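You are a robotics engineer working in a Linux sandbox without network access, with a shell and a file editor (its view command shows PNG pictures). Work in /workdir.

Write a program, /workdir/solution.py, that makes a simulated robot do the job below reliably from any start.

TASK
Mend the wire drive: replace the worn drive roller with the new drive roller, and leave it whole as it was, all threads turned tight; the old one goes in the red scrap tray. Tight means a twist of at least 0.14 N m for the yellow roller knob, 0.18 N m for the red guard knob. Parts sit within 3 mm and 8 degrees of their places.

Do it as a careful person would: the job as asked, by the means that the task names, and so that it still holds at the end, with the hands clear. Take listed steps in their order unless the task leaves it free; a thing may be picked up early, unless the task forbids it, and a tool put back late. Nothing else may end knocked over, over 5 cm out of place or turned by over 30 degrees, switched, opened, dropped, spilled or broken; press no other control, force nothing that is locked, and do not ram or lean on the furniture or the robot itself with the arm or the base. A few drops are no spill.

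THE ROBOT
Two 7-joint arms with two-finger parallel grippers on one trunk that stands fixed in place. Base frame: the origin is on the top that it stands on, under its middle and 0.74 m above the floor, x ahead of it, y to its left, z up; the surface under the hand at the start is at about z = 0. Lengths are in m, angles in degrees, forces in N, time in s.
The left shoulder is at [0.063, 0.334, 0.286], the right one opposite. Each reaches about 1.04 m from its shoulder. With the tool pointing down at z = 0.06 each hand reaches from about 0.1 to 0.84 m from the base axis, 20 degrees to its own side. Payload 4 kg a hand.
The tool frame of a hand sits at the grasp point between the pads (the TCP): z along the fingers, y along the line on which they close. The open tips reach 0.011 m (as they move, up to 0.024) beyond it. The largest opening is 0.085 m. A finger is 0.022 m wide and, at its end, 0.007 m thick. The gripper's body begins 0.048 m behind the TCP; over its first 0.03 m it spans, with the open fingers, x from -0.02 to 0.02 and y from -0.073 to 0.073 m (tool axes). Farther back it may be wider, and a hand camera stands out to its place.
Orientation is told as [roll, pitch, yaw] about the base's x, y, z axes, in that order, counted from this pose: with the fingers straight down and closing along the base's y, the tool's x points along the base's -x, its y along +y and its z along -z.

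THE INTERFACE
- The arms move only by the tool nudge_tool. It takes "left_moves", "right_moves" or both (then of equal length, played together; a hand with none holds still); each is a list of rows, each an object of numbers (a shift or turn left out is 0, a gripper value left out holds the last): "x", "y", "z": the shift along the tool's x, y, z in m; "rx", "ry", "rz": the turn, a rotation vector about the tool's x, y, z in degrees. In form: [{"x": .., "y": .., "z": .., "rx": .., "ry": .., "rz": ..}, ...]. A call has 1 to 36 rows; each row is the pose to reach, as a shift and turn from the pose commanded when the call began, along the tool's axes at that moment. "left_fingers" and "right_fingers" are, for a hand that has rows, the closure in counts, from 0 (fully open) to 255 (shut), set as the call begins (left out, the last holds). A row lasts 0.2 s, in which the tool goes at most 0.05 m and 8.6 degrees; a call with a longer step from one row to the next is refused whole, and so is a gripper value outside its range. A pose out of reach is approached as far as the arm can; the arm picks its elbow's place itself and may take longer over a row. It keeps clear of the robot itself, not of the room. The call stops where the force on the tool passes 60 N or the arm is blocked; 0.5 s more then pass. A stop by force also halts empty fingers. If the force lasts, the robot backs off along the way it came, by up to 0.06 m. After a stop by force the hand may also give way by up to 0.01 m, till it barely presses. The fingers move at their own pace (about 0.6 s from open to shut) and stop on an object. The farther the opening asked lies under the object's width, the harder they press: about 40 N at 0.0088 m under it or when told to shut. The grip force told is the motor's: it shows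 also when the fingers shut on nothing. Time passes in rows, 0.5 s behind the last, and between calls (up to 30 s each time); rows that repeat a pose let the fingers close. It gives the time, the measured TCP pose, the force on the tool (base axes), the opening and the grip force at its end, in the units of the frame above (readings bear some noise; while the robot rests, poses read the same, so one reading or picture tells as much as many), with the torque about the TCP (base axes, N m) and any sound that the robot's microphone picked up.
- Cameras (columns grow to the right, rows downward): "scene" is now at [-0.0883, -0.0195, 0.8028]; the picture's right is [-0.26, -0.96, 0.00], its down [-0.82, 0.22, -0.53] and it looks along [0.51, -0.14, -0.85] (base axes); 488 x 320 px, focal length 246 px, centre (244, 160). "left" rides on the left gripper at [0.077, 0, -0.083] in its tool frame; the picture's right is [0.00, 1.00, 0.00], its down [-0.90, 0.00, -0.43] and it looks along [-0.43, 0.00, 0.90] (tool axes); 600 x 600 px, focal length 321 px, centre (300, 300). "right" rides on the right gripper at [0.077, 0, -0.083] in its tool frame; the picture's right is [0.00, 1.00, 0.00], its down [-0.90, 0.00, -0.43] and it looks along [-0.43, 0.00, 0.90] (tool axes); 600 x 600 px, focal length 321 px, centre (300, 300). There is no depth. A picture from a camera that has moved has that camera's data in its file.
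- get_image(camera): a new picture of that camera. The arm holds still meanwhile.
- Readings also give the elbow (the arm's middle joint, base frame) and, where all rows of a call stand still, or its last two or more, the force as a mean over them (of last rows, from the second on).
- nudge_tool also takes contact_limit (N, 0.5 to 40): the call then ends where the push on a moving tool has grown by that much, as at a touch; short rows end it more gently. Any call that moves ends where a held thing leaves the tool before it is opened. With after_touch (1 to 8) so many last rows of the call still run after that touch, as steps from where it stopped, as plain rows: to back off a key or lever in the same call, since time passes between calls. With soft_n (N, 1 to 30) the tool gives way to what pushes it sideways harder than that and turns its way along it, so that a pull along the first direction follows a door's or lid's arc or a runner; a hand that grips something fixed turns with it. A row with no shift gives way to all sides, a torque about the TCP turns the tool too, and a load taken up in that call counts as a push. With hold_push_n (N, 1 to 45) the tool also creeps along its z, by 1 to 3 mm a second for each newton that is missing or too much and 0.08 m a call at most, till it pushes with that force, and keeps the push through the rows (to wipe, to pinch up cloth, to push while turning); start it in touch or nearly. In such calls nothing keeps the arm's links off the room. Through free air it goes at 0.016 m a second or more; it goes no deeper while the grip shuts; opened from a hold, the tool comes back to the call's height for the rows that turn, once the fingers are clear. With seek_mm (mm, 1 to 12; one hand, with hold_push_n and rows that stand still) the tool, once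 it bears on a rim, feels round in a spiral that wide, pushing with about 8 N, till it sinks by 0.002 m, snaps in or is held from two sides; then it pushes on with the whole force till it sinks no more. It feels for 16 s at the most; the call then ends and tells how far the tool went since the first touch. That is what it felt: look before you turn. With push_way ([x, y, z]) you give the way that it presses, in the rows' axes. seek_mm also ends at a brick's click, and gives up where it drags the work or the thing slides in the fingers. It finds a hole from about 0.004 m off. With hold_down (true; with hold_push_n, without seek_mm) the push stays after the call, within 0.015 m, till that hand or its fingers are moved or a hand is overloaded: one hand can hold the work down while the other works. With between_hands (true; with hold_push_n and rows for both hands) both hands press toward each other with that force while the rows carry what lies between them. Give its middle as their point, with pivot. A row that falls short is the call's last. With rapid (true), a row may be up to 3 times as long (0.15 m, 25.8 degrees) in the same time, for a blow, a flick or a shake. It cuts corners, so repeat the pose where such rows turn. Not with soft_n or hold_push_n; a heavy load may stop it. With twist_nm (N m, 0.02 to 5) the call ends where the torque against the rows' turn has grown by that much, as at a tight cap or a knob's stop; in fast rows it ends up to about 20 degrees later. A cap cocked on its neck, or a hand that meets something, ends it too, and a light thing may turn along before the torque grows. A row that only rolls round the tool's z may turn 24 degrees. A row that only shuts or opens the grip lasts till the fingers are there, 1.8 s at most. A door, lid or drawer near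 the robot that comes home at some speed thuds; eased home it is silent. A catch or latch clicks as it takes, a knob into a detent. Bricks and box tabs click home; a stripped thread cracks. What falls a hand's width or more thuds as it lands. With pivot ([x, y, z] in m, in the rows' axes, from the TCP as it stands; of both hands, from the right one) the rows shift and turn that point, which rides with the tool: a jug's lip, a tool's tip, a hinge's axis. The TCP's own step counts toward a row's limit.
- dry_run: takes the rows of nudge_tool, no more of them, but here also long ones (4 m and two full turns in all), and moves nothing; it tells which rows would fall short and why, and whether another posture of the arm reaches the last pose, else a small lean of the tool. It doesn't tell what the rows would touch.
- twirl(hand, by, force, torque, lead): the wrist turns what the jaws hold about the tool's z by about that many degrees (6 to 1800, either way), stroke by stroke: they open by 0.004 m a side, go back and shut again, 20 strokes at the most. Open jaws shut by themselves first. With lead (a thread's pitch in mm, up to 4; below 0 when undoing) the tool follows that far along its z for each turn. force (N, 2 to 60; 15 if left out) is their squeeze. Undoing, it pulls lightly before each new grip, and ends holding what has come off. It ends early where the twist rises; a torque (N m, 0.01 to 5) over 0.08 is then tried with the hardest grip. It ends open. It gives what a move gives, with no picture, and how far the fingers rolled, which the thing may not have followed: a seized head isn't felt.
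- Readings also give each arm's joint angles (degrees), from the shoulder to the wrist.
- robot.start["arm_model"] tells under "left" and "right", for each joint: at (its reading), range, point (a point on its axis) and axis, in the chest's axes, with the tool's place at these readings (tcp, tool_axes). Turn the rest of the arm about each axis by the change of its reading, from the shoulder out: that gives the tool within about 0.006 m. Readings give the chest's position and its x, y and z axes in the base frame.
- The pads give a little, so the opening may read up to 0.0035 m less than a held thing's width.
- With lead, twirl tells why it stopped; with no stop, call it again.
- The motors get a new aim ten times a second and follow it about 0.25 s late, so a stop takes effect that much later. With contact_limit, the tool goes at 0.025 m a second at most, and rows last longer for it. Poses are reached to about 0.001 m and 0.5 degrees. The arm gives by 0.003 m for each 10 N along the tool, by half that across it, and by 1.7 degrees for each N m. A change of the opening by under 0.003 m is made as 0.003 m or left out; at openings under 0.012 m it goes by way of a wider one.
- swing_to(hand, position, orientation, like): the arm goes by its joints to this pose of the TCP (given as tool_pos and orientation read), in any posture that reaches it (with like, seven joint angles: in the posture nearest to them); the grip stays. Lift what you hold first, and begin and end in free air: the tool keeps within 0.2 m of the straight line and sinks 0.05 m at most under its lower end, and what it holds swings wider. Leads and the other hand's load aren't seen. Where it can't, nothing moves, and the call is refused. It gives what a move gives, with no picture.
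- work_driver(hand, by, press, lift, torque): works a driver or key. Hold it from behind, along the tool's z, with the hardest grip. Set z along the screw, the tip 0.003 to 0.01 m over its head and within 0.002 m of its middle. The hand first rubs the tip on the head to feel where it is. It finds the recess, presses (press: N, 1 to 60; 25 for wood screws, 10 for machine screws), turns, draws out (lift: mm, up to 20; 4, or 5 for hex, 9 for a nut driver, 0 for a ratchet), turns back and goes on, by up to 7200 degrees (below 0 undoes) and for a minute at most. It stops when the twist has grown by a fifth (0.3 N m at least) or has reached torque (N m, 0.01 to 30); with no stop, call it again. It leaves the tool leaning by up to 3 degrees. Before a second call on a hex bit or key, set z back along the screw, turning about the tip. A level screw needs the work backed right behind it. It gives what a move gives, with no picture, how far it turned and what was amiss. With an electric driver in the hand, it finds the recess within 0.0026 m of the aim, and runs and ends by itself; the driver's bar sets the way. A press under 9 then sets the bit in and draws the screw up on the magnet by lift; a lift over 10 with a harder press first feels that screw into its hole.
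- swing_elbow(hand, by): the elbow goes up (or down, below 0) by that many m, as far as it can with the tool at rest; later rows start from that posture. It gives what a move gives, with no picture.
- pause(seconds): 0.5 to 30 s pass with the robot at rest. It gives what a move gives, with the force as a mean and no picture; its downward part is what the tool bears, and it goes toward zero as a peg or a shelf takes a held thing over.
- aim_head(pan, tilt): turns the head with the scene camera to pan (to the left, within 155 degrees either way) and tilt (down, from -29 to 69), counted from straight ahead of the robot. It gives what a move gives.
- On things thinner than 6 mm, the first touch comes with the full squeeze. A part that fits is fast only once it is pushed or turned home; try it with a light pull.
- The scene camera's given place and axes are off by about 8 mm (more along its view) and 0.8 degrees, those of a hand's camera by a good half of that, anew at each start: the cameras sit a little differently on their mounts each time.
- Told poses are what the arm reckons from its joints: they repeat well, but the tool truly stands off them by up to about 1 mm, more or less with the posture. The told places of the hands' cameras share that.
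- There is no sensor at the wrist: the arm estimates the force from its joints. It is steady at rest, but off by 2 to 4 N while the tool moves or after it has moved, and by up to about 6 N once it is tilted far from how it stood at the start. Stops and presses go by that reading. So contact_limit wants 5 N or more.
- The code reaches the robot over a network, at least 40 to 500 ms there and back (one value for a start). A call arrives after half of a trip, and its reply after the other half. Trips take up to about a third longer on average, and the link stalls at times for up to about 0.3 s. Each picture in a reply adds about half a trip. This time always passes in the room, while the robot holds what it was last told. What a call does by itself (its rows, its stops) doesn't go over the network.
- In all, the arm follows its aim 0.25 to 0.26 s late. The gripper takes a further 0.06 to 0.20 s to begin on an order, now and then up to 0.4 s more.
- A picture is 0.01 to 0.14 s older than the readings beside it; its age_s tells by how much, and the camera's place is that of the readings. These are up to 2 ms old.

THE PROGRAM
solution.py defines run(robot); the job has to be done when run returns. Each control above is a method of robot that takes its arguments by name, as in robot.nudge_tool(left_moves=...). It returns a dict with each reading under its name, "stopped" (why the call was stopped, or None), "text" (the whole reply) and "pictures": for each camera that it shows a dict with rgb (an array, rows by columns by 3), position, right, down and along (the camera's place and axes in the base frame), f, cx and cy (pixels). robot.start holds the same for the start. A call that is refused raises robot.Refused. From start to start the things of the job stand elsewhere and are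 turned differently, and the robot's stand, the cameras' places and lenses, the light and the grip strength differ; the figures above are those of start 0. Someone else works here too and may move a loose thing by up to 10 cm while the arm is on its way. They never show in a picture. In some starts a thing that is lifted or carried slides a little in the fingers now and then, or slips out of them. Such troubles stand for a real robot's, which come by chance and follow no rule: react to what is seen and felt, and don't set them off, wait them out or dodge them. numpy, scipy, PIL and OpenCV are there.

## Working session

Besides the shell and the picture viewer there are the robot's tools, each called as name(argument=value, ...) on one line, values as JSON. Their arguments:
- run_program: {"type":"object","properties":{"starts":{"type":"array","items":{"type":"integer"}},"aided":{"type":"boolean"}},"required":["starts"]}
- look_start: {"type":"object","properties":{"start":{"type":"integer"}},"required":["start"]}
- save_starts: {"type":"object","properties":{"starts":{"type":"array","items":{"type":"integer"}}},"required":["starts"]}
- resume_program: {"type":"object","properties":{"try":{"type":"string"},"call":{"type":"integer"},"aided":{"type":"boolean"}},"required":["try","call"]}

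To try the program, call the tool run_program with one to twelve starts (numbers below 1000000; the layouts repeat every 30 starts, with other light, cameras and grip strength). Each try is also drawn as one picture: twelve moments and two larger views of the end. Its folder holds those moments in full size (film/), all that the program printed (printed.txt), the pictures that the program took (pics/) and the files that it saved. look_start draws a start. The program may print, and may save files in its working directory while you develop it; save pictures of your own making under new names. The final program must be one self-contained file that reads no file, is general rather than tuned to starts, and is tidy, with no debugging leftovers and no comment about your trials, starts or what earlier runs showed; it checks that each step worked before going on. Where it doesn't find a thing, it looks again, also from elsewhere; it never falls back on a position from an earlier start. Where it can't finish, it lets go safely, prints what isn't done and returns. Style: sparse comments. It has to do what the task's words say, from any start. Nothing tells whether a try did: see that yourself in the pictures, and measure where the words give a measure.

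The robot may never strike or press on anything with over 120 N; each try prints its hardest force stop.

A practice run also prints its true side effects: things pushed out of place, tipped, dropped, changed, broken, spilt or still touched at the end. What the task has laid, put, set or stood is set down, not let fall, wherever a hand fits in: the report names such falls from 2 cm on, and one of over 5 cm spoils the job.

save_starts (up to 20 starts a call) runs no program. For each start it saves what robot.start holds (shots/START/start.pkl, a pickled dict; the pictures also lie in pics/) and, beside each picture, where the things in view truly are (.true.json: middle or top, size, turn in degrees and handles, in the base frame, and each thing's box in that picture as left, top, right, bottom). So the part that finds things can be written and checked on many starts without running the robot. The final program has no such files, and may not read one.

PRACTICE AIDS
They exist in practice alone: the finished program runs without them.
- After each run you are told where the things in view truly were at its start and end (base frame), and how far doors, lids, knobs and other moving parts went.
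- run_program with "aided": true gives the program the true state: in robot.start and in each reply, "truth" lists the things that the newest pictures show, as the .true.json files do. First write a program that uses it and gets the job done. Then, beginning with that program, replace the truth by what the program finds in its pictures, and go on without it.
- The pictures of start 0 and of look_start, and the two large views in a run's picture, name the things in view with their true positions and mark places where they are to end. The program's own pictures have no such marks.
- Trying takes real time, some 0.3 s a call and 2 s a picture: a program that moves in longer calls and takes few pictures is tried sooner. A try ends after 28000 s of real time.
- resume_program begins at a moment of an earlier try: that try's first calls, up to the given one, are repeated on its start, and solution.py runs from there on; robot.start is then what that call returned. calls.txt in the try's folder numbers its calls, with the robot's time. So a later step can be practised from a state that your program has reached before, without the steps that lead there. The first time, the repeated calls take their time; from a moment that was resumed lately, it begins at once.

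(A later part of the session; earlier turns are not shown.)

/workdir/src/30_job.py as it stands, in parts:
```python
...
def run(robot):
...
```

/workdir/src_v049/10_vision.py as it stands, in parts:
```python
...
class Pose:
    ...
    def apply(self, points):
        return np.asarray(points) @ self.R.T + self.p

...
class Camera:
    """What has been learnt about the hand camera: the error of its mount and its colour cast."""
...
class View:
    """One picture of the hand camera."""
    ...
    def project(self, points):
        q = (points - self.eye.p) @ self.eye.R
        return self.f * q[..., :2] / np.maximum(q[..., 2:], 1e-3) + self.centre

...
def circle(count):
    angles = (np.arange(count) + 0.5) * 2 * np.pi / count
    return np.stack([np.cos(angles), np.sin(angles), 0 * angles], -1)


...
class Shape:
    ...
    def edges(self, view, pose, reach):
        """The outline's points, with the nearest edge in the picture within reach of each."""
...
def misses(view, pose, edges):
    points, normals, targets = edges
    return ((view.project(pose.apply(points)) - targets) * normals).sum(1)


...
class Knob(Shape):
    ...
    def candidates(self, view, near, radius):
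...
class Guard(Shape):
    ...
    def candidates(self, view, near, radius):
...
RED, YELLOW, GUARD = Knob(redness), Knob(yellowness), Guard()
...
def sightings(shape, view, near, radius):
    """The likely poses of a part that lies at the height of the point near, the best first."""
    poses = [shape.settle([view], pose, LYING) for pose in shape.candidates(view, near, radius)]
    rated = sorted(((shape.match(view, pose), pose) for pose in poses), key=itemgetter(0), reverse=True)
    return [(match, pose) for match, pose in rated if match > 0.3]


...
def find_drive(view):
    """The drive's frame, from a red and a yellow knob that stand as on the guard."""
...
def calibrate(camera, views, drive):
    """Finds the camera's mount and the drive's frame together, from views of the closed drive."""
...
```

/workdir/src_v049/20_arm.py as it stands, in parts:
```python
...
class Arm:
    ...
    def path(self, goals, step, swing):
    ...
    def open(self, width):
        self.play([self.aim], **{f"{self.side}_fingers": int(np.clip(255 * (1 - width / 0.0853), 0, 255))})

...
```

run_program(starts=[234,235,236,237,238,239,240,241,242,243,244,245])

```text
start 234: the program ran to its end; ended at 1371 s after 474 calls; force stops 0; side effects: none; picture: runs/050_start234/film.png
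truly, at the start (base frame, m): new drive roller middle [0.296, -0.021, 0.006], turned 27.0 degrees; clear roller guard middle [0.375, -0.165, 0.108], turned -90.0 degrees; yellow roller knob middle [0.375, -0.165, 0.097], turned -90.0 degrees; red guard knob middle [0.375, -0.11, 0.122], turned -90.0 degrees; worn drive roller middle [0.375, -0.165, 0.082], turned -90.0 degrees; red scrap tray top [0.35, -0.39, 0.004], turned -90.0 degrees; red scrap tray middle [0.35, -0.39, 0.015], turned -90.0 degrees; drive leaflet middle [0.585, -0.179, 0.133], turned -89.0 degrees; mains rocker middle [0.445, 0.155, 0.017], turned -110.0 degrees
truly, at the end (base frame, m): new drive roller middle [0.375, -0.165, 0.082], turned 90.0 degrees; clear roller guard middle [0.375, -0.164, 0.108], turned -91.0 degrees; yellow roller knob middle [0.375, -0.165, 0.097], turned 59.0 degrees; red guard knob middle [0.375, -0.11, 0.123], turned 49.0 degrees; worn drive roller middle [0.361, -0.391, 0.01], turned -90.0 degrees; red scrap tray top [0.35, -0.39, 0.004], turned -90.0 degrees; drive leaflet middle [0.585, -0.179, 0.133], turned -89.0 degrees; blue pointer knob middle [0.367, 0.155, 0.011], turned -130.0 degrees; mains rocker middle [0.445, 0.155, 0.017], turned -110.0 degrees; red cable socket middle [0.29, 0.155, 0.017], turned -90.0 degrees; red scrap tray middle [0.35, -0.39, 0.015], turned -90.0 degrees; panel leaflet middle [0.629, 0.415, 0.133], turned -90.0 degrees; green lamp lens middle [0.375, 0.23, 0.019], turned -90.0 degrees; panel fuse middle [0.33, 0.23, 0.023], turned 180.0 degrees; yellow lamp lens middle [0.42, 0.23, 0.019], turned -90.0 degrees
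The yellow knob took a twist of 0.52 N m.
The red knob took a twist of 0.47 N m.
Done: the new roller is fitted, both knobs are tight and the worn roller is in the tray.

start 235: the program ran to its end; ended at 1429 s after 469 calls; force stops 0; side effects: none; picture: runs/050_start235/film.png
truly, at the start (base frame, m): new drive roller middle [0.244, -0.059, 0.006], turned -4.0 degrees; clear roller guard middle [0.325, -0.115, 0.108], turned -90.0 degrees; yellow roller knob middle [0.325, -0.115, 0.097], turned -90.0 degrees; red guard knob middle [0.325, -0.06, 0.122], turned -90.0 degrees; red scrap tray top [0.3, -0.34, 0.004], turned -90.0 degrees; drive leaflet middle [0.544, -0.188, 0.133], turned -86.0 degrees; red scrap tray middle [0.3, -0.34, 0.015], turned -90.0 degrees; mains rocker middle [0.395, 0.205, 0.017], turned -110.0 degrees; blue pointer knob middle [0.317, 0.205, 0.011], turned -130.0 degrees
truly, at the end (base frame, m): new drive roller middle [0.325, -0.115, 0.082], turned 0.0 degrees; clear roller guard middle [0.325, -0.115, 0.108], turned -91.0 degrees; yellow roller knob middle [0.325, -0.115, 0.097], turned 71.0 degrees; red guard knob middle [0.325, -0.06, 0.123], turned 49.0 degrees; worn drive roller middle [0.313, -0.34, 0.01], turned -89.0 degrees; red scrap tray top [0.3, -0.34, 0.004], turned -90.0 degrees; drive leaflet middle [0.544, -0.188, 0.133], turned -86.0 degrees; panel leaflet middle [0.579, 0.465, 0.133], turned -90.0 degrees; blue pointer knob middle [0.317, 0.205, 0.011], turned -130.0 degrees; mains rocker middle [0.395, 0.205, 0.017], turned -110.0 degrees; red cable socket middle [0.24, 0.205, 0.017], turned -90.0 degrees; red scrap tray middle [0.3, -0.34, 0.015], turned -90.0 degrees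; yellow lamp lens middle [0.37, 0.28, 0.019], turned -90.0 degrees
The yellow knob took a twist of 0.51 N m.
The red knob took a twist of 0.47 N m.
Done: the new roller is fitted, both knobs are tight and the worn roller is in the tray.

start 236: the program ran to its end; ended at 1541 s after 518 calls; force stops 0; side effects: none; picture: runs/050_start236/film.png
truly, at the start (base frame, m): new drive roller middle [0.366, 0.013, 0.006], turned 59.0 degrees; clear roller guard middle [0.325, -0.115, 0.108], turned -90.0 degrees; yellow roller knob middle [0.325, -0.115, 0.097], turned -90.0 degrees; red guard knob middle [0.325, -0.06, 0.122], turned -90.0 degrees; red scrap tray top [0.3, -0.34, 0.004], turned -90.0 degrees; drive leaflet middle [0.528, -0.138, 0.133], turned -85.0 degrees; red scrap tray middle [0.3, -0.34, 0.015], turned -90.0 degrees; mains rocker middle [0.395, 0.205, 0.017], turned -110.0 degrees
truly, at the end (base frame, m): new drive roller middle [0.325, -0.115, 0.082], turned -180.0 degrees; clear roller guard middle [0.325, -0.115, 0.108], turned -90.0 degrees; yellow roller knob middle [0.325, -0.115, 0.097], turned 60.0 degrees; red guard knob middle [0.325, -0.06, 0.123], turned 32.0 degrees; worn drive roller middle [0.313, -0.34, 0.01], turned -86.0 degrees; red scrap tray top [0.3, -0.34, 0.004], turned -90.0 degrees; drive leaflet middle [0.528, -0.138, 0.133], turned -85.0 degrees; panel leaflet middle [0.579, 0.465, 0.133], turned -90.0 degrees; blue pointer knob middle [0.317, 0.205, 0.011], turned -130.0 degrees; mains rocker middle [0.395, 0.205, 0.017], turned -110.0 degrees; red cable socket middle [0.24, 0.205, 0.017], turned -90.0 degrees; red scrap tray middle [0.3, -0.34, 0.015], turned -90.0 degrees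; yellow lamp lens middle [0.37, 0.28, 0.019], turned -90.0 degrees
The yellow knob took a twist of 0.68 N m.
The red knob took a twist of 0.47 N m.
Done: the new roller is fitted, both knobs are tight and the worn roller is in the tray.

start 237: the program ran to its end; ended at 1346 s after 478 calls; force stops 0; side effects: none; picture: runs/050_start237/film.png
truly, at the start (base frame, m): new drive roller middle [0.238, -0.062, 0.006], turned -60.0 degrees; clear roller guard middle [0.375, -0.165, 0.108], turned -90.0 degrees; yellow roller knob middle [0.375, -0.165, 0.097], turned -90.0 degrees; red guard knob middle [0.375, -0.11, 0.122], turned -90.0 degrees; worn drive roller middle [0.375, -0.165, 0.082], turned -90.0 degrees; red scrap tray top [0.35, -0.39, 0.004], turned -90.0 degrees; drive leaflet middle [0.579, -0.12, 0.133], turned -88.0 degrees; red scrap tray middle [0.35, -0.39, 0.015], turned -90.0 degrees; mains rocker middle [0.445, 0.155, 0.017], turned -110.0 degrees; blue pointer knob middle [0.367, 0.155, 0.011], turned -130.0 degrees; yellow lamp lens middle [0.42, 0.23, 0.019], turned -90.0 degrees
truly, at the end (base frame, m): new drive roller middle [0.375, -0.165, 0.082], turned -1.0 degrees; clear roller guard middle [0.375, -0.165, 0.108], turned -91.0 degrees; yellow roller knob middle [0.375, -0.165, 0.097], turned 14.0 degrees; red guard knob middle [0.375, -0.11, 0.123], turned 48.0 degrees; worn drive roller middle [0.363, -0.388, 0.01], turned -90.0 degrees; red scrap tray top [0.35, -0.39, 0.004], turned -90.0 degrees; drive leaflet middle [0.579, -0.12, 0.133], turned -88.0 degrees; blue pointer knob middle [0.367, 0.155, 0.011], turned -130.0 degrees; mains rocker middle [0.445, 0.155, 0.017], turned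 -110.0 degrees; red cable socket middle [0.29, 0.155, 0.017], turned -90.0 degrees; red scrap tray middle [0.35, -0.39, 0.015], turned -90.0 degrees; panel leaflet middle [0.629, 0.415, 0.133], turned -90.0 degrees; yellow lamp lens middle [0.42, 0.23, 0.019], turned -90.0 degrees
The yellow knob took a twist of 0.70 N m.
The red knob took a twist of 0.42 N m.
Done: the new roller is fitted, both knobs are tight and the worn roller is in the tray.

start 238: the program ran to its end; ended at 1342 s after 467 calls; force stops 0; side effects: none; picture: runs/050_start238/film.png
truly, at the start (base frame, m): new drive roller middle [0.317, 0.056, 0.006], turned 15.0 degrees; clear roller guard middle [0.325, -0.115, 0.108], turned -90.0 degrees; yellow roller knob middle [0.325, -0.115, 0.097], turned -90.0 degrees; red guard knob middle [0.325, -0.06, 0.122], turned -90.0 degrees; worn drive roller middle [0.325, -0.115, 0.082], turned -90.0 degrees; red scrap tray top [0.3, -0.34, 0.004], turned -90.0 degrees; drive leaflet middle [0.513, -0.084, 0.133], turned -82.0 degrees; red scrap tray middle [0.3, -0.34, 0.015], turned -90.0 degrees; mains rocker middle [0.395, 0.205, 0.017], turned -110.0 degrees; blue pointer knob middle [0.317, 0.205, 0.011], turned -130.0 degrees; yellow lamp lens middle [0.37, 0.28, 0.019], turned -90.0 degrees; green lamp lens middle [0.325, 0.28, 0.019], turned -90.0 degrees; red cable socket middle [0.24, 0.205, 0.017], turned -90.0 degrees
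truly, at the end (base frame, m): new drive roller middle [0.325, -0.115, 0.082], turned 90.0 degrees; clear roller guard middle [0.325, -0.115, 0.108], turned -91.0 degrees; yellow roller knob middle [0.325, -0.115, 0.097], turned 72.0 degrees; red guard knob middle [0.325, -0.06, 0.123], turned -24.0 degrees; worn drive roller middle [0.311, -0.339, 0.01], turned -91.0 degrees; red scrap tray top [0.3, -0.34, 0.004], turned -90.0 degrees; drive leaflet middle [0.513, -0.084, 0.133], turned -82.0 degrees; panel leaflet middle [0.579, 0.465, 0.133], turned -90.0 degrees; blue pointer knob middle [0.317, 0.205, 0.011], turned -130.0 degrees; mains rocker middle [0.395, 0.205, 0.017], turned -110.0 degrees; red cable socket middle [0.24, 0.205, 0.017], turned -90.0 degrees; red scrap tray middle [0.3, -0.34, 0.015], turned -90.0 degrees; yellow lamp lens middle [0.37, 0.28, 0.019], turned -90.0 degrees; green lamp lens middle [0.325, 0.28, 0.019], turned -90.0 degrees; panel fuse middle [0.28, 0.28, 0.023], turned 180.0 degrees
The yellow knob took a twist of 0.53 N m.
The red knob took a twist of 0.48 N m.
Done: the new roller is fitted, both knobs are tight and the worn roller is in the tray.

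start 239: the program ran to its end; ended at 1322 s after 460 calls; force stops 0; side effects: none; picture: runs/050_start239/film.png
truly, at the start (base frame, m): new drive roller middle [0.254, -0.092, 0.006], turned 121.0 degrees; clear roller guard middle [0.375, -0.115, 0.108], turned -90.0 degrees; yellow roller knob middle [0.375, -0.115, 0.097], turned -90.0 degrees; red guard knob middle [0.375, -0.06, 0.122], turned -90.0 degrees; worn drive roller middle [0.375, -0.115, 0.082], turned -90.0 degrees; red scrap tray top [0.35, -0.34, 0.004], turned -90.0 degrees; drive leaflet middle [0.579, -0.096, 0.133], turned -83.0 degrees; red scrap tray middle [0.35, -0.34, 0.015], turned -90.0 degrees; mains rocker middle [0.445, 0.205, 0.017], turned -110.0 degrees; blue pointer knob middle [0.367, 0.205, 0.011], turned -130.0 degrees
truly, at the end (base frame, m): new drive roller middle [0.375, -0.115, 0.082], turned 90.0 degrees; clear roller guard middle [0.375, -0.115, 0.108], turned -91.0 degrees; yellow roller knob middle [0.375, -0.115, 0.097], turned 45.0 degrees; red guard knob middle [0.375, -0.06, 0.123], turned 51.0 degrees; worn drive roller middle [0.363, -0.34, 0.01], turned -90.0 degrees; red scrap tray top [0.35, -0.34, 0.004], turned -90.0 degrees; drive leaflet middle [0.579, -0.096, 0.133], turned -83.0 degrees; blue pointer knob middle [0.367, 0.205, 0.011], turned -130.0 degrees; mains rocker middle [0.445, 0.205, 0.017], turned -110.0 degrees; red cable socket middle [0.29, 0.205, 0.017], turned -90.0 degrees; red scrap tray middle [0.35, -0.34, 0.015], turned -90.0 degrees; panel leaflet middle [0.629, 0.465, 0.133], turned -90.0 degrees; green lamp lens middle [0.375, 0.28, 0.019], turned -90.0 degrees; panel fuse middle [0.33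, 0.28, 0.023], turned 180.0 degrees; yellow lamp lens middle [0.42, 0.28, 0.019], turned -90.0 degrees
The yellow knob took a twist of 0.45 N m.
The red knob took a twist of 0.39 N m.
Done: the new roller is fitted, both knobs are tight and the worn roller is in the tray.

start 240: the program ran to its end; ended at 1362 s after 465 calls; force stops 0; side effects: none; picture: runs/050_start240/film.png
truly, at the start (base frame, m): new drive roller middle [0.244, -0.007, 0.006], turned 36.0 degrees; clear roller guard middle [0.325, -0.115, 0.108], turned -90.0 degrees; yellow roller knob middle [0.325, -0.115, 0.097], turned -90.0 degrees; red guard knob middle [0.325, -0.06, 0.122], turned -90.0 degrees; worn drive roller middle [0.325, -0.115, 0.082], turned -90.0 degrees; red scrap tray top [0.3, -0.34, 0.004], turned -90.0 degrees; drive leaflet middle [0.517, -0.076, 0.133], turned -96.0 degrees; red scrap tray middle [0.3, -0.34, 0.015], turned -90.0 degrees; mains rocker middle [0.395, 0.205, 0.017], turned -110.0 degrees
truly, at the end (base frame, m): new drive roller middle [0.325, -0.115, 0.082], turned 90.0 degrees; clear roller guard middle [0.325, -0.115, 0.108], turned -91.0 degrees; yellow roller knob middle [0.325, -0.115, 0.097], turned 13.0 degrees; red guard knob middle [0.325, -0.06, 0.123], turned 50.0 degrees; worn drive roller middle [0.309, -0.34, 0.01], turned -90.0 degrees; red scrap tray top [0.3, -0.34, 0.004], turned -90.0 degrees; drive leaflet middle [0.517, -0.076, 0.133], turned -96.0 degrees; panel leaflet middle [0.579, 0.465, 0.133], turned -90.0 degrees; blue pointer knob middle [0.317, 0.205, 0.011], turned -130.0 degrees; mains rocker middle [0.395, 0.205, 0.017], turned -110.0 degrees; red cable socket middle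 [0.24, 0.205, 0.017], turned -90.0 degrees; red scrap tray middle [0.3, -0.34, 0.015], turned -90.0 degrees
The yellow knob took a twist of 0.62 N m.
The red knob took a twist of 0.41 N m.
Done: the new roller is fitted, both knobs are tight and the worn roller is in the tray.

start 241: the program ran to its end; ended at 1421 s after 460 calls; force stops 0; side effects: none; picture: runs/050_start241/film.png
truly, at the start (base frame, m): new drive roller middle [0.358, 0.024, 0.006], turned -10.0 degrees; clear roller guard middle [0.375, -0.165, 0.108], turned -90.0 degrees; yellow roller knob middle [0.375, -0.165, 0.097], turned -90.0 degrees; red guard knob middle [0.375, -0.11, 0.122], turned -90.0 degrees; worn drive roller middle [0.375, -0.165, 0.082], turned -90.0 degrees; red scrap tray top [0.35, -0.39, 0.004], turned -90.0 degrees; drive leaflet middle [0.582, -0.155, 0.133], turned -88.0 degrees; mains rocker middle [0.445, 0.155, 0.017], turned -110.0 degrees; red scrap tray middle [0.35, -0.39, 0.015], turned -90.0 degrees; blue pointer knob middle [0.367, 0.155, 0.011], turned -130.0 degrees; yellow lamp lens middle [0.42, 0.23, 0.019], turned -90.0 degrees; green lamp lens middle [0.375, 0.23, 0.019], turned -90.0 degrees; red cable socket middle [0.29, 0.155, 0.017], turned -90.0 degrees
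truly, at the end (base frame, m): new drive roller middle [0.375, -0.165, 0.082], turned 89.0 degrees; clear roller guard middle [0.375, -0.165, 0.108], turned -90.0 degrees; yellow roller knob middle [0.375, -0.165, 0.097], turned 119.0 degrees; red guard knob middle [0.375, -0.11, 0.123], turned 44.0 degrees; worn drive roller middle [0.363, -0.389, 0.01], turned -90.0 degrees; red scrap tray top [0.35, -0.39, 0.004], turned -90.0 degrees; drive leaflet middle [0.582, -0.155, 0.133], turned -88.0 degrees; blue pointer knob middle [0.367, 0.155, 0.011], turned -130.0 degrees; mains rocker middle [0.445, 0.155, 0.017], turned -110.0 degrees; red cable socket middle [0.29, 0.155, 0.017], turned -90.0 degrees; red scrap tray middle [0.35, -0.39, 0.015], turned -90.0 degrees; panel leaflet middle [0.629, 0.415, 0.133], turned -90.0 degrees; green lamp lens middle [0.375, 0.23, 0.019], turned -90.0 degrees; yellow lamp lens middle [0.42, 0.23, 0.019], turned -90.0 degrees
The yellow knob took a twist of 0.55 N m.
The red knob took a twist of 0.54 N m.
Done: the new roller is fitted, both knobs are tight and the worn roller is in the tray.

start 242: the program ran to its end; ended at 1425 s after 474 calls; force stops 0; side effects: none; picture: runs/050_start242/film.png
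truly, at the start (base frame, m): new drive roller middle [0.259, -0.123, 0.006], turned -98.0 degrees; clear roller guard middle [0.375, -0.165, 0.108], turned -90.0 degrees; yellow roller knob middle [0.375, -0.165, 0.097], turned -90.0 degrees; red guard knob middle [0.375, -0.11, 0.122], turned -90.0 degrees; worn drive roller middle [0.375, -0.165, 0.082], turned -90.0 degrees; red scrap tray top [0.35, -0.39, 0.004], turned -90.0 degrees; drive leaflet middle [0.599, -0.161, 0.133], turned -88.0 degrees; mains rocker middle [0.445, 0.155, 0.017], turned -110.0 degrees; red scrap tray middle [0.35, -0.39, 0.015], turned -90.0 degrees; blue pointer knob middle [0.367, 0.155, 0.011], turned -130.0 degrees; red cable socket middle [0.29, 0.155, 0.017], turned -90.0 degrees
truly, at the end (base frame, m): new drive roller middle [0.375, -0.165, 0.082], turned -89.0 degrees; clear roller guard middle [0.375, -0.165, 0.108], turned -91.0 degrees; yellow roller knob middle [0.375, -0.165, 0.097], turned 22.0 degrees; red guard knob middle [0.375, -0.11, 0.123], turned 35.0 degrees; worn drive roller middle [0.361, -0.39, 0.01], turned -90.0 degrees; red scrap tray top [0.35, -0.39, 0.004], turned -90.0 degrees; drive leaflet middle [0.599, -0.161, 0.133], turned -88.0 degrees; blue pointer knob middle [0.367, 0.155, 0.011], turned -130.0 degrees; mains rocker middle [0.445, 0.155, 0.017], turned -110.0 degrees; red cable socket middle [0.29, 0.155, 0.017], turned -90.0 degrees; red scrap tray middle [0.35, -0.39, 0.015], turned -90.0 degrees; panel leaflet middle [0.629, 0.415, 0.133], turned -90.0 degrees
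The yellow knob took a twist of 0.51 N m.
The red knob took a twist of 0.36 N m.
Done: the new roller is fitted, both knobs are tight and the worn roller is in the tray.

start 243: the program ran to its end; ended at 1444 s after 475 calls; force stops 0; side effects: none; picture: runs/050_start243/film.png
truly, at the start (base frame, m): new drive roller middle [0.237, -0.081, 0.006], turned 19.0 degrees; clear roller guard middle [0.325, -0.165, 0.108], turned -90.0 degrees; yellow roller knob middle [0.325, -0.165, 0.097], turned -90.0 degrees; red guard knob middle [0.325, -0.11, 0.122], turned -90.0 degrees; worn drive roller middle [0.325, -0.165, 0.082], turned -90.0 degrees; red scrap tray top [0.3, -0.39, 0.004], turned -90.0 degrees; drive leaflet middle [0.533, -0.179, 0.133], turned -101.0 degrees; mains rocker middle [0.395, 0.155, 0.017], turned -110.0 degrees; red scrap tray middle [0.3, -0.39, 0.015], turned -90.0 degrees; blue pointer knob middle [0.317, 0.155, 0.011], turned -130.0 degrees; yellow lamp lens middle [0.37, 0.23, 0.019], turned -90.0 degrees; red cable socket middle [0.24, 0.155, 0.017], turned -90.0 degrees
truly, at the end (base frame, m): new drive roller middle [0.325, -0.165, 0.082], turned 0.0 degrees; clear roller guard middle [0.325, -0.165, 0.108], turned -91.0 degrees; yellow roller knob middle [0.325, -0.165, 0.097], turned -2.0 degrees; red guard knob middle [0.325, -0.11, 0.123], turned 33.0 degrees; worn drive roller middle [0.312, -0.39, 0.01], turned -90.0 degrees; red scrap tray top [0.3, -0.39, 0.004], turned -90.0 degrees; drive leaflet middle [0.533, -0.179, 0.133], turned -101.0 degrees; panel leaflet middle [0.579, 0.415, 0.133], turned -90.0 degrees; blue pointer knob middle [0.317, 0.155, 0.011], turned -130.0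 degrees; mains rocker middle [0.395, 0.155, 0.017], turned -110.0 degrees; red cable socket middle [0.24, 0.155, 0.017], turned -90.0 degrees; red scrap tray middle [0.3, -0.39, 0.015], turned -90.0 degrees; green lamp lens middle [0.325, 0.23, 0.019], turned -90.0 degrees; panel fuse middle [0.28, 0.23, 0.023], turned 180.0 degrees; yellow lamp lens middle [0.37, 0.23, 0.019], turned -90.0 degrees
The yellow knob took a twist of 0.48 N m.
The red knob took a twist of 0.43 N m.
Done: the new roller is fitted, both knobs are tight and the worn roller is in the tray.

start 244: the program ran to its end; ended at 1402 s after 470 calls; force stops 0; side effects: none; picture: runs/050_start244/film.png
truly, at the start (base frame, m): new drive roller middle [0.228, -0.032, 0.006], turned 135.0 degrees; clear roller guard middle [0.375, -0.115, 0.108], turned -90.0 degrees; yellow roller knob middle [0.375, -0.115, 0.097], turned -90.0 degrees; red guard knob middle [0.375, -0.06, 0.122], turned -90.0 degrees; worn drive roller middle [0.375, -0.115, 0.082], turned -90.0 degrees; red scrap tray top [0.35, -0.34, 0.004], turned -90.0 degrees; drive leaflet middle [0.567, -0.091, 0.133], turned -78.0 degrees; red scrap tray middle [0.35, -0.34, 0.015], turned -90.0 degrees; mains rocker middle [0.445, 0.205, 0.017], turned -110.0 degrees; blue pointer knob middle [0.367, 0.205, 0.011], turned -130.0 degrees; red cable socket middle [0.29, 0.205, 0.017], turned -90.0 degrees; yellow lamp lens middle [0.42, 0.28, 0.019], turned -90.0 degrees; green lamp lens middle [0.375, 0.28, 0.019], turned -90.0 degrees
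truly, at the end (base frame, m): new drive roller middle [0.375, -0.115, 0.082], turned -179.0 degrees; clear roller guard middle [0.375, -0.115, 0.108], turned -91.0 degrees; yellow roller knob middle [0.375, -0.115, 0.097], turned 90.0 degrees; red guard knob middle [0.375, -0.06, 0.123], turned 51.0 degrees; worn drive roller middle [0.362, -0.34, 0.01], turned -91.0 degrees; red scrap tray top [0.35, -0.34, 0.004], turned -90.0 degrees; drive leaflet middle [0.567, -0.091, 0.133], turned -78.0 degrees; blue pointer knob middle [0.367, 0.205, 0.011], turned -130.0 degrees; mains rocker middle [0.445, 0.205, 0.017], turned -110.0 degrees; red cable socket middle [0.29, 0.205, 0.017], turned -90.0 degrees; red scrap tray middle [0.35, -0.34, 0.015], turned -90.0 degrees; panel leaflet middle [0.629, 0.465, 0.133], turned -90.0 degrees; green lamp lens middle [0.375, 0.28, 0.019], turned -90.0 degrees; panel fuse middle [0.33, 0.28, 0.023], turned 180.0 degrees; yellow lamp lens middle [0.42, 0.28, 0.019], turned -90.0 degrees
The yellow knob took a twist of 0.53 N m.
The red knob took a twist of 0.46 N m.
Done: the new roller is fitted, both knobs are tight and the worn roller is in the tray.

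start 245: the program ran to its end; ended at 1060 s after 362 calls; force stops 0; side effects: wd roller knob on the floor; picture: runs/050_start245/film.png
truly, at the start (base frame, m): new drive roller middle [0.198, -0.027, 0.006], turned 173.0 degrees; clear roller guard middle [0.275, -0.115, 0.108], turned -90.0 degrees; yellow roller knob middle [0.275, -0.115, 0.097], turned -90.0 degrees; red guard knob middle [0.275, -0.06, 0.122], turned -90.0 degrees; worn drive roller middle [0.275, -0.115, 0.082], turned -90.0 degrees; red scrap tray top [0.25, -0.34, 0.004], turned -90.0 degrees; drive leaflet middle [0.478, -0.216, 0.133], turned -89.0 degrees; red scrap tray middle [0.25, -0.34, 0.015], turned -90.0 degrees; mains rocker middle [0.345, 0.205, 0.017], turned -110.0 degrees
truly, at the end (base frame, m): new drive roller middle [0.275, -0.115, 0.082], turned 180.0 degrees; clear roller guard middle [0.24, 0.132, 0.006], turned -1.0 degrees; red guard knob middle [0.275, 0.034, 0.009], turned -6.0 degrees; worn drive roller middle [0.263, -0.338, 0.01], turned -90.0 degrees; red scrap tray top [0.25, -0.34, 0.004], turned -90.0 degrees; drive leaflet middle [0.478, -0.216, 0.133], turned -89.0 degrees; panel leaflet middle [0.529, 0.465, 0.133], turned -90.0 degrees; red scrap tray middle [0.25, -0.34, 0.015], turned -90.0 degrees
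Stopped: the yellow knob wasn't found. Not done: screw the yellow knob tight; fit the guard; screw the red knob tight.
```

```bash
cd /workdir && md5sum solution.py && cp solution.py final_v050.py; ls runs/050_start245 | head; wc -l runs/050_start245/calls.txt; sed -n '1,2p' runs/050_start245/calls.txt | cut -c1-200; grep -n -i -E "left the tool|stopped|thud|sound" runs/050_start245/calls.txt | cut -c1-200 | tail -8; for s in 234 235 236 237 238 239 240 241 242 243 244 245; do echo -n "$s:$(grep -c get_image runs/050_start$s/calls.txt) "; done
```

```text
1525447408c38a674bf767d69faac711  solution.py
calls.txt
film
film.png
pics
printed.txt
solution.py
362 runs/050_start245/calls.txt
1 2.2 s nudge_tool
2 8.5 s nudge_tool
234:72 235:71 236:88 237:76 238:71 239:70 240:71 241:70 242:72 243:73 244:73 245:122 
```

View /workdir/runs/050_start245/film.png

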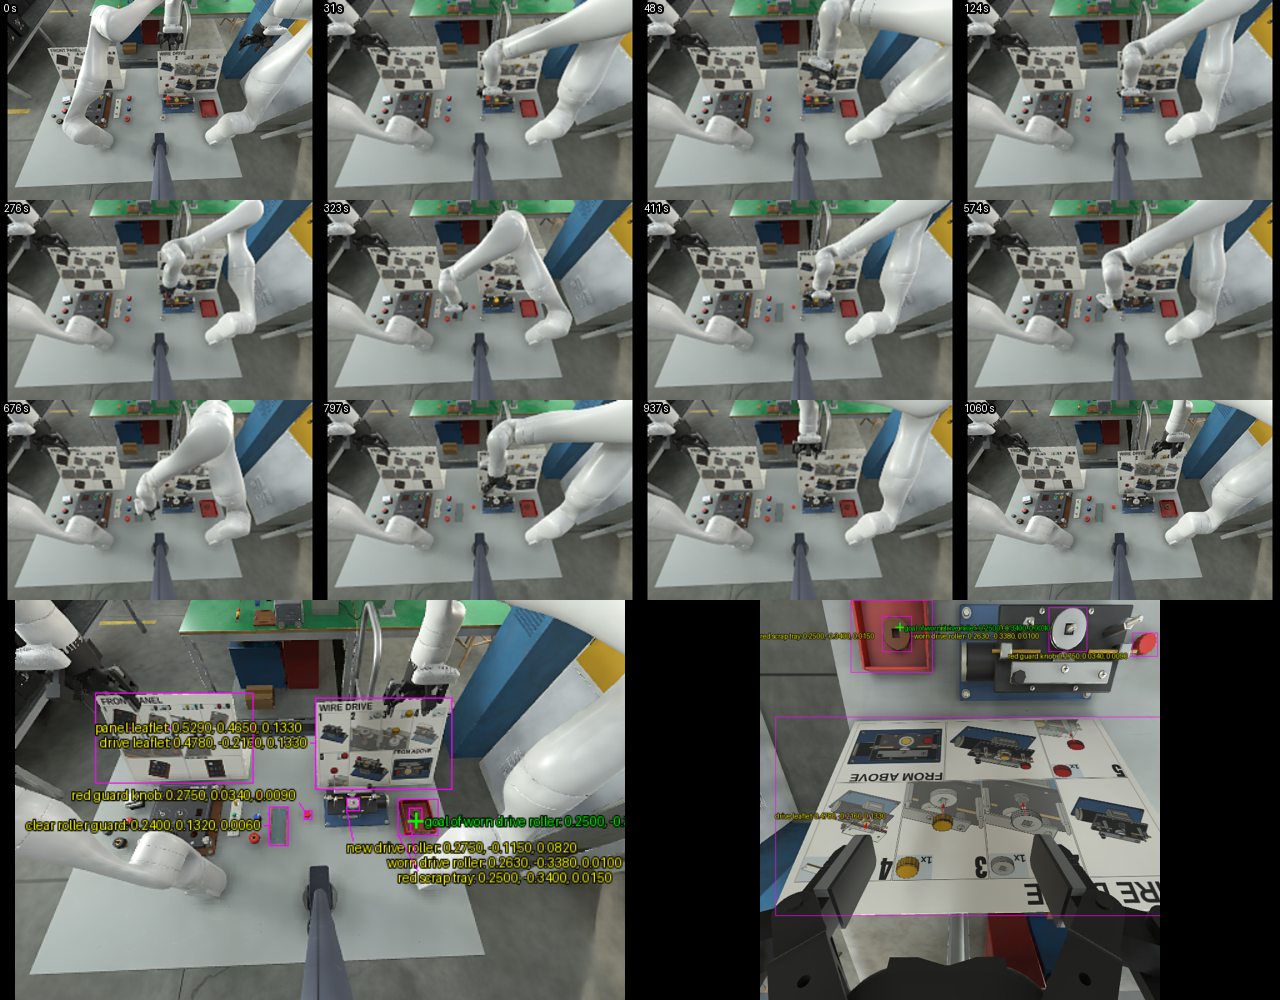

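```bash
cd /workdir && cat > strip.py <<'EOF'
import sys,glob,cv2,numpy as np,re,os
def strip(run,t0,t1,out,size=200,cols=6):
    T={int(l.split()[0]):float(l.split()[1]) for l in open(f'runs/{run}/calls.txt')}
    ims=[]
    for f in sorted(glob.glob(f'runs/{run}/pics/*_right.png')):
        n=int(os.path.basename(f)[:3]); t=T.get(n,0)
        if t0<=t<=t1:
            im=cv2.resize(cv2.imread(f),(size,size),interpolation=cv2.INTER_AREA); cv2.putText(im,f'{t:.0f}',(3,14),0,.5,(0,0,255),2); ims.append(im)
    ims+=[np.zeros_like(ims[0])]*(-len(ims)%cols)
    cv2.imwrite(out,np.vstack([np.hstack(ims[i:i+cols]) for i in range(0,len(ims),cols)]))
strip(sys.argv[1],float(sys.argv[2]),float(sys.argv[3]),sys.argv[4])
EOF
for s in 245 236 237 243 244; do echo -n "$s pics at: "; awk '/get_image/{printf "%d ",$2}' runs/050_start$s/calls.txt | cut -d' ' -f12-88 | cut -c1-330; done; python strip.py 050_start245 670 730 view/s245.png
```

```text
245 pics at: 124 191 257 276 287 294 309 314 323 330 340 411 477 543 563 576 584 591 597 606 609 617 621 632 635 636 641 648 650 657 664 666 667 673 692 696 700 703 706 710 714 718 722 729 736 745 749 753 757 760 764 768 772 776 783 790 799 803 807 810 813 818 822 825 829 836 843 852 856 860 864 867 872 876 879 883 890
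236 pics at: 134 201 268 287 298 306 312 318 325 333 340 411 478 545 564 577 585 593 598 608 611 619 623 636 639 640 646 656 658 666 672 674 676 682 690 692 707 759 816 873 893 1043 1049 1051 1053 1063 1067 1071 1080 1082 1092 1096 1100 1109 1111 1121 1125 1129 1138 1140 1142 1148 1155 1157 1165 1170 1173 1174 1180 1188 1190 1202 1254 1311 1
237 pics at: 127 193 258 276 285 292 297 302 309 316 330 399 465 531 549 560 566 573 578 586 588 596 599 609 611 612 617 624 626 633 638 639 649 653 656 660 662 663 668 675 676 680 731 787 843 861 987 994 996 997 1003 1010 1011 1018 1022 1024 1025 1030 1037 1038 1042 1094 1150 1214 1343 
243 pics at: 133 201 267 287 297 305 311 317 325 334 348 418 484 551 571 584 592 599 605 614 617 625 629 641 643 645 650 657 659 667 674 676 677 683 691 693 697 749 806 871 1024 1032 1035 1040 1042 1044 1051 1059 1061 1069 1075 1077 1079 1085 1093 1095 1107 1158 1216 1273 1292 1441 
244 pics at: 131 197 263 282 292 299 305 311 319 327 341 411 477 543 562 571 579 589 594 603 606 613 617 622 624 626 631 639 640 649 657 659 663 666 667 673 680 681 686 737 794 851 870 1015 1022 1025 1027 1033 1041 1043 1050 1056 1058 1059 1065 1073 1075 1079 1131 1188 1252 1399 
```

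View /workdir/view/s245.png

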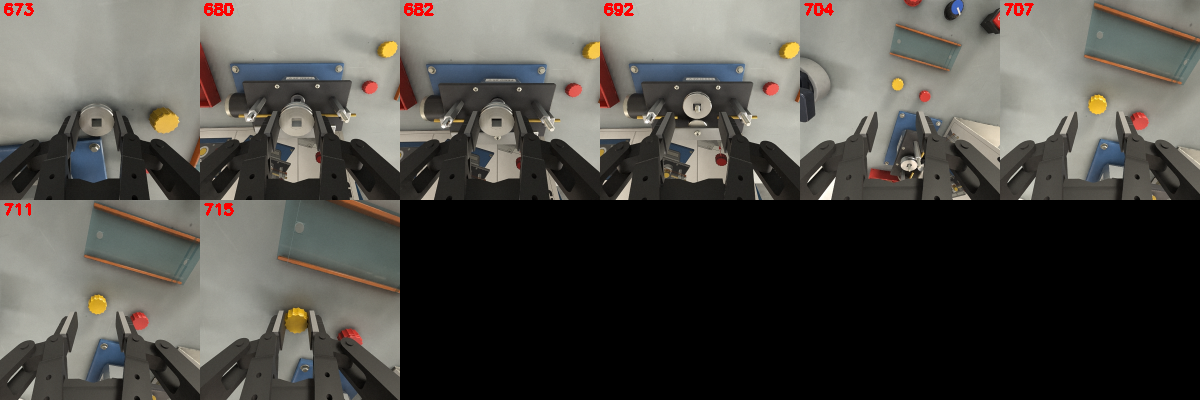

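```bash
cd /workdir && python - <<'EOF'
import glob,cv2,numpy as np
def strip(run,t0,t1,size=170):
    T=[float(l.split()[1]) for l in open(f'runs/{run}/calls.txt') if 'get_image' in l]
    F=[f for f in sorted(glob.glob(f'runs/{run}/pics/*_right.png')) if not f.endswith('000_right.png')]
    print(run,len(T),len(F)); ims=[]
    for t,f in zip(T,F):
        if t0<=t<=t1:
            im=cv2.resize(cv2.imread(f),(size,size),interpolation=cv2.INTER_AREA); cv2.putText(im,f'{run[-3:]} {t:.0f}',(3,14),0,.5,(0,0,255),2); ims.append(im)
    return ims+[np.zeros_like(ims[0])]*(-len(ims)%7)
ims=strip('050_start245',667,712)+strip('050_start236',1052,1158)
cv2.imwrite('view/s245.png',np.vstack([np.hstack(ims[i:i+7]) for i in range(0,len(ims),7)]))
EOF
awk '$2>665 && $2<694' runs/050_start245/calls.txt | tr '\n' ';'
```

```text
050_start245 122 122
050_start236 88 88
161 665.8 s nudge_tool;162 666.0 s get_image;163 667.3 s nudge_tool;164 667.5 s get_image;165 671.3 s nudge_tool;166 673.1 s nudge_tool;167 673.3 s get_image;168 675.8 s nudge_tool;169 677.9 s nudge_tool;170 679.7 s nudge_tool;171 681.0 s nudge_tool;172 682.3 s nudge_tool;173 684.3 s nudge_tool;174 686.2 s nudge_tool;175 690.9 s nudge_tool;176 692.0 s nudge_tool;177 692.2 s get_image;
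```

View /workdir/view/s245.png

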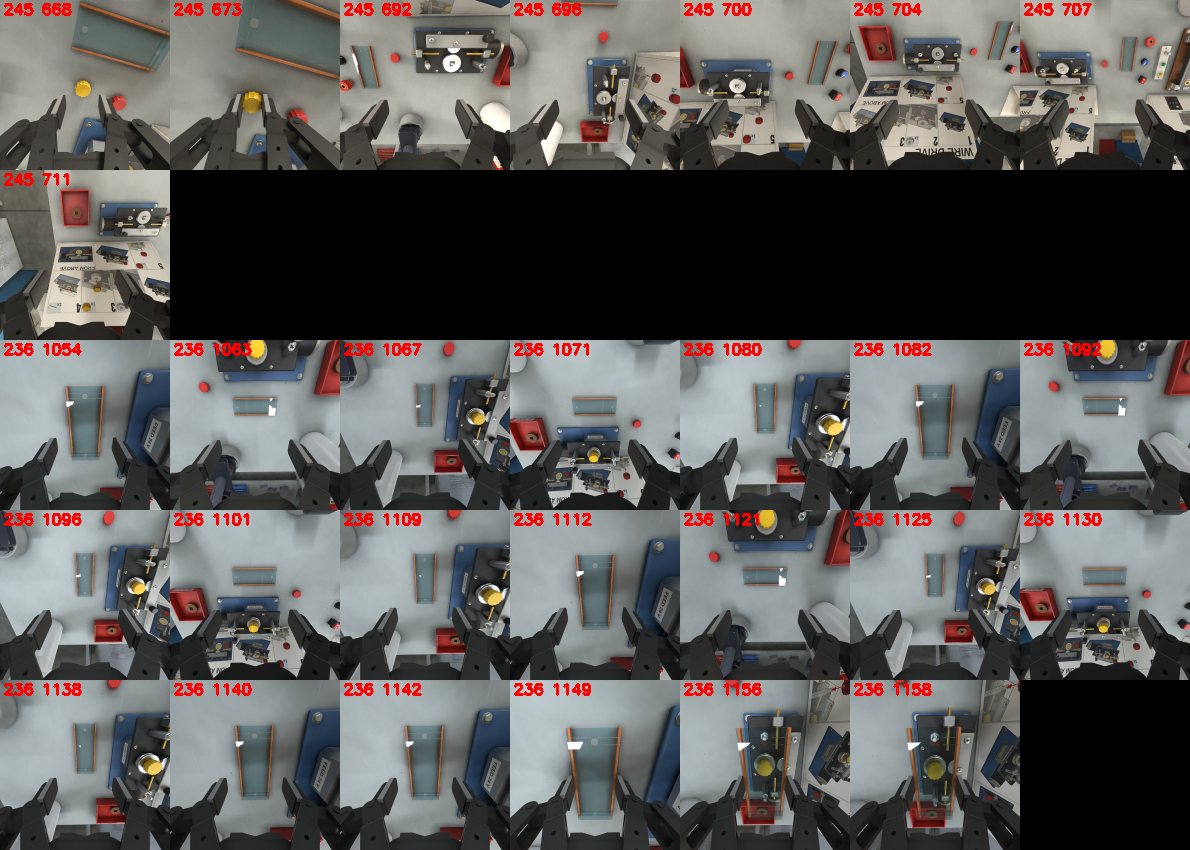

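```bash
cd /workdir && cat > t21.py <<'EOF'
import glob,json,cv2,numpy as np,sys
import final_v050 as S
def load(run):
    out=[]
    for f in sorted(glob.glob(f'runs/{run}/pics/*_right.png')):
        if f.endswith('000_right.png'): continue
        d=json.load(open(f[:-4]+'.json')); d['rgb']=cv2.imread(f)[...,::-1].copy(); out.append(d)
    T=[float(l.split()[1]) for l in open(f'runs/{run}/calls.txt') if 'get_image' in l]
    return T,out
def cal(S,P):
    cam=S.Camera(P[0]); V=[S.View(p,cam) for p in P[:8]]
    return cam,S.calibrate(cam,V,S.find_drive(V[0]))
if __name__=='__main__':
    T,P=load('050_start236'); print(P[0].keys()); cam,drive=cal(S,P); print(drive.p)
    ims=[]
    for t,p in zip(T,P):
        if 1048<t<1145 and p['position'][2]<.26:
            v=S.View(p,cam); s=S.sightings(S.GUARD,v,np.array([.21,-.11,0]),.13)
            print(int(t),round(p['position'][2],3),[(round(m,2),np.round(q.p[:2]*1e3,1).tolist(),round(q.yaw,1)) for m,q in s])
            if int(t) in (1053,1142):
                pose=s[0][1]; e=S.GUARD.edges(v,pose,1.5e-3); ms=S.misses(v,pose,e); im=cv2.resize(p['rgb'][100:420,170:440,::-1],None,fx=2.2,fy=2.2)
                for px,m,n in zip(v.project(pose.apply(e[0])),ms,e[1]):
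                    cv2.circle(im,tuple(((px+.5-[170,100])*2.2).astype(int)),2,(0,0,0) if not n.any() else (0,255,0) if abs(m)<2 else (255,0,255),-1)
                ims.append(im)
    cv2.imwrite('view/g.png',np.hstack(ims))
EOF
python t21.py
```

```text
dict_keys(['position', 'right', 'down', 'along', 'f', 'cx', 'cy', 'age_s', 'rgb'])
[ 0.32350142 -0.11366439  0.        ]
1049 0.246 [(np.float64(0.99), [201.6, -109.5], np.float64(-0.7)), (np.float64(0.49), [252.7, -110.2], np.float64(-0.7))]
1051 0.146 [(np.float64(0.86), [201.7, -109.4], np.float64(-0.6)), (np.float64(0.43), [252.9, -109.9], np.float64(-0.6))]
1053 0.146 [(np.float64(0.86), [201.9, -109.6], np.float64(-0.7)), (np.float64(0.43), [253.1, -110.1], np.float64(-0.6))]
1080 0.245 [(np.float64(0.98), [201.7, -109.7], np.float64(-0.6)), (np.float64(0.49), [252.8, -110.2], np.float64(-0.7))]
1082 0.146 [(np.float64(0.87), [201.8, -109.4], np.float64(-0.6)), (np.float64(0.31), [253.0, -113.5], np.float64(-0.5))]
1109 0.245 [(np.float64(0.99), [201.6, -109.5], np.float64(-0.7)), (np.float64(0.49), [252.8, -110.0], np.float64(-0.7))]
1111 0.145 [(np.float64(0.86), [201.8, -109.7], np.float64(-0.7)), (np.float64(0.43), [253.0, -110.3], np.float64(-0.6))]
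1138 0.246 [(np.float64(0.99), [201.5, -109.3], np.float64(-0.7)), (np.float64(0.5), [252.6, -109.9], np.float64(-0.7))]
1140 0.146 [(np.float64(0.88), [201.8, -109.4], np.float64(-0.7)), (np.float64(0.43), [253.1, -110.1], np.float64(-0.7))]
1142 0.146 [(np.float64(0.87), [201.9, -109.5], np.float64(-0.7)), (np.float64(0.43), [253.1, -110.1], np.float64(-0.6))]
```

View /workdir/view/g.png

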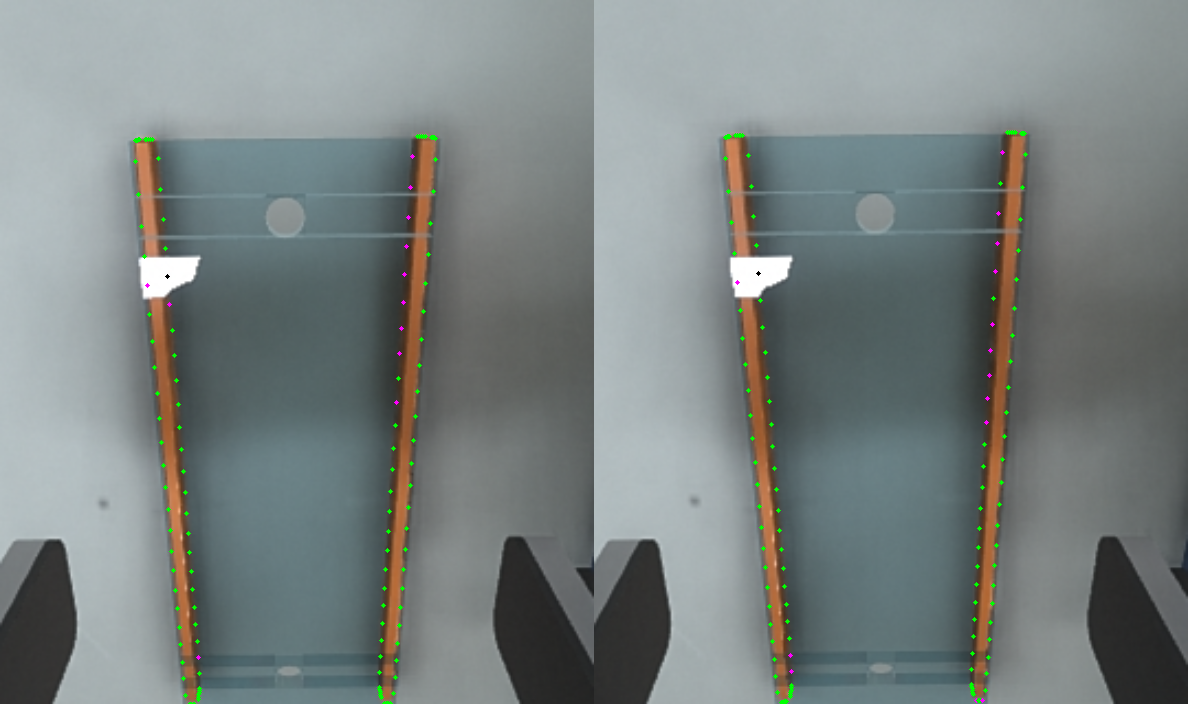

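```bash
cd /workdir && cat > t22.py <<'EOF'
from t21 import *
T,P=load('050_start236'); cam,drive=cal(S,P)
rng=np.random.default_rng(0)
for t,p in zip(T,P):
    if int(t) in (1053,1082,1111):
        v=S.View(p,cam); bad=0
        for k in range(16):
            near=np.array([.2017,-.1095,0])+np.r_[rng.uniform(-1,1,2)*1e-3*(k>0),0]
            r=.02 if int(t)==1053 else .13
            c=list(S.GUARD.candidates(v,near,r)); s=S.sightings(S.GUARD,v,near,r)
            if not s or s[0][0]<.75:
                bad+=1
                if bad<3: print(int(t),k,'cand',[(np.round(q.p[:2]*1e3,1).tolist(),round(float(q.yaw))) for q in c],'fit',[(round(float(m),2),np.round(q.p[:2]*1e3,1).tolist()) for m,q in s])
        print(int(t),'bad',bad,'of 16')
EOF
python t22.py; awk '$2>1046 && $2<1084' runs/050_start236/calls.txt | awk '{printf "%s:%s ",$2,substr($4,1,3)}'
```

```text
1053 0 cand [([201.7, -113.5], 0), ([151.7, -107.5], 0)] fit [(0.61, [201.9, -113.8]), (0.45, [150.7, -109.0])]
1053 bad 1 of 16
1082 0 cand [([201.7, -113.5], 0), ([151.7, -107.5], 0)] fit [(0.58, [201.7, -113.0]), (0.47, [150.6, -108.9])]
1082 6 cand [([201.5, -112.7], 0), ([151.5, -108.7], 0)] fit [(0.58, [201.8, -113.0]), (0.47, [150.6, -108.9])]
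1082 bad 3 of 16
1111 0 cand [([201.7, -113.5], 0), ([151.7, -107.5], 0)] fit [(0.61, [201.8, -113.0]), (0.46, [150.7, -109.0])]
1111 2 cand [([201.4, -112.3], 0), ([151.4, -108.3], 0)] fit [(0.63, [201.8, -111.6]), (0.46, [150.7, -109.0])]
1111 bad 4 of 16
1046.6:nud 1048.9:nud 1049.2:get 1051.4:nud 1051.6:get 1053.2:nud 1053.5:get 1057.8:nud 1059.0:nud 1062.8:nud 1063.1:get 1067.0:nud 1067.3:get 1071.1:nud 1071.4:get 1075.9:nud 1076.2:dry 1079.7:nud 1080.0:get 1082.2:nud 1082.5:get 
```

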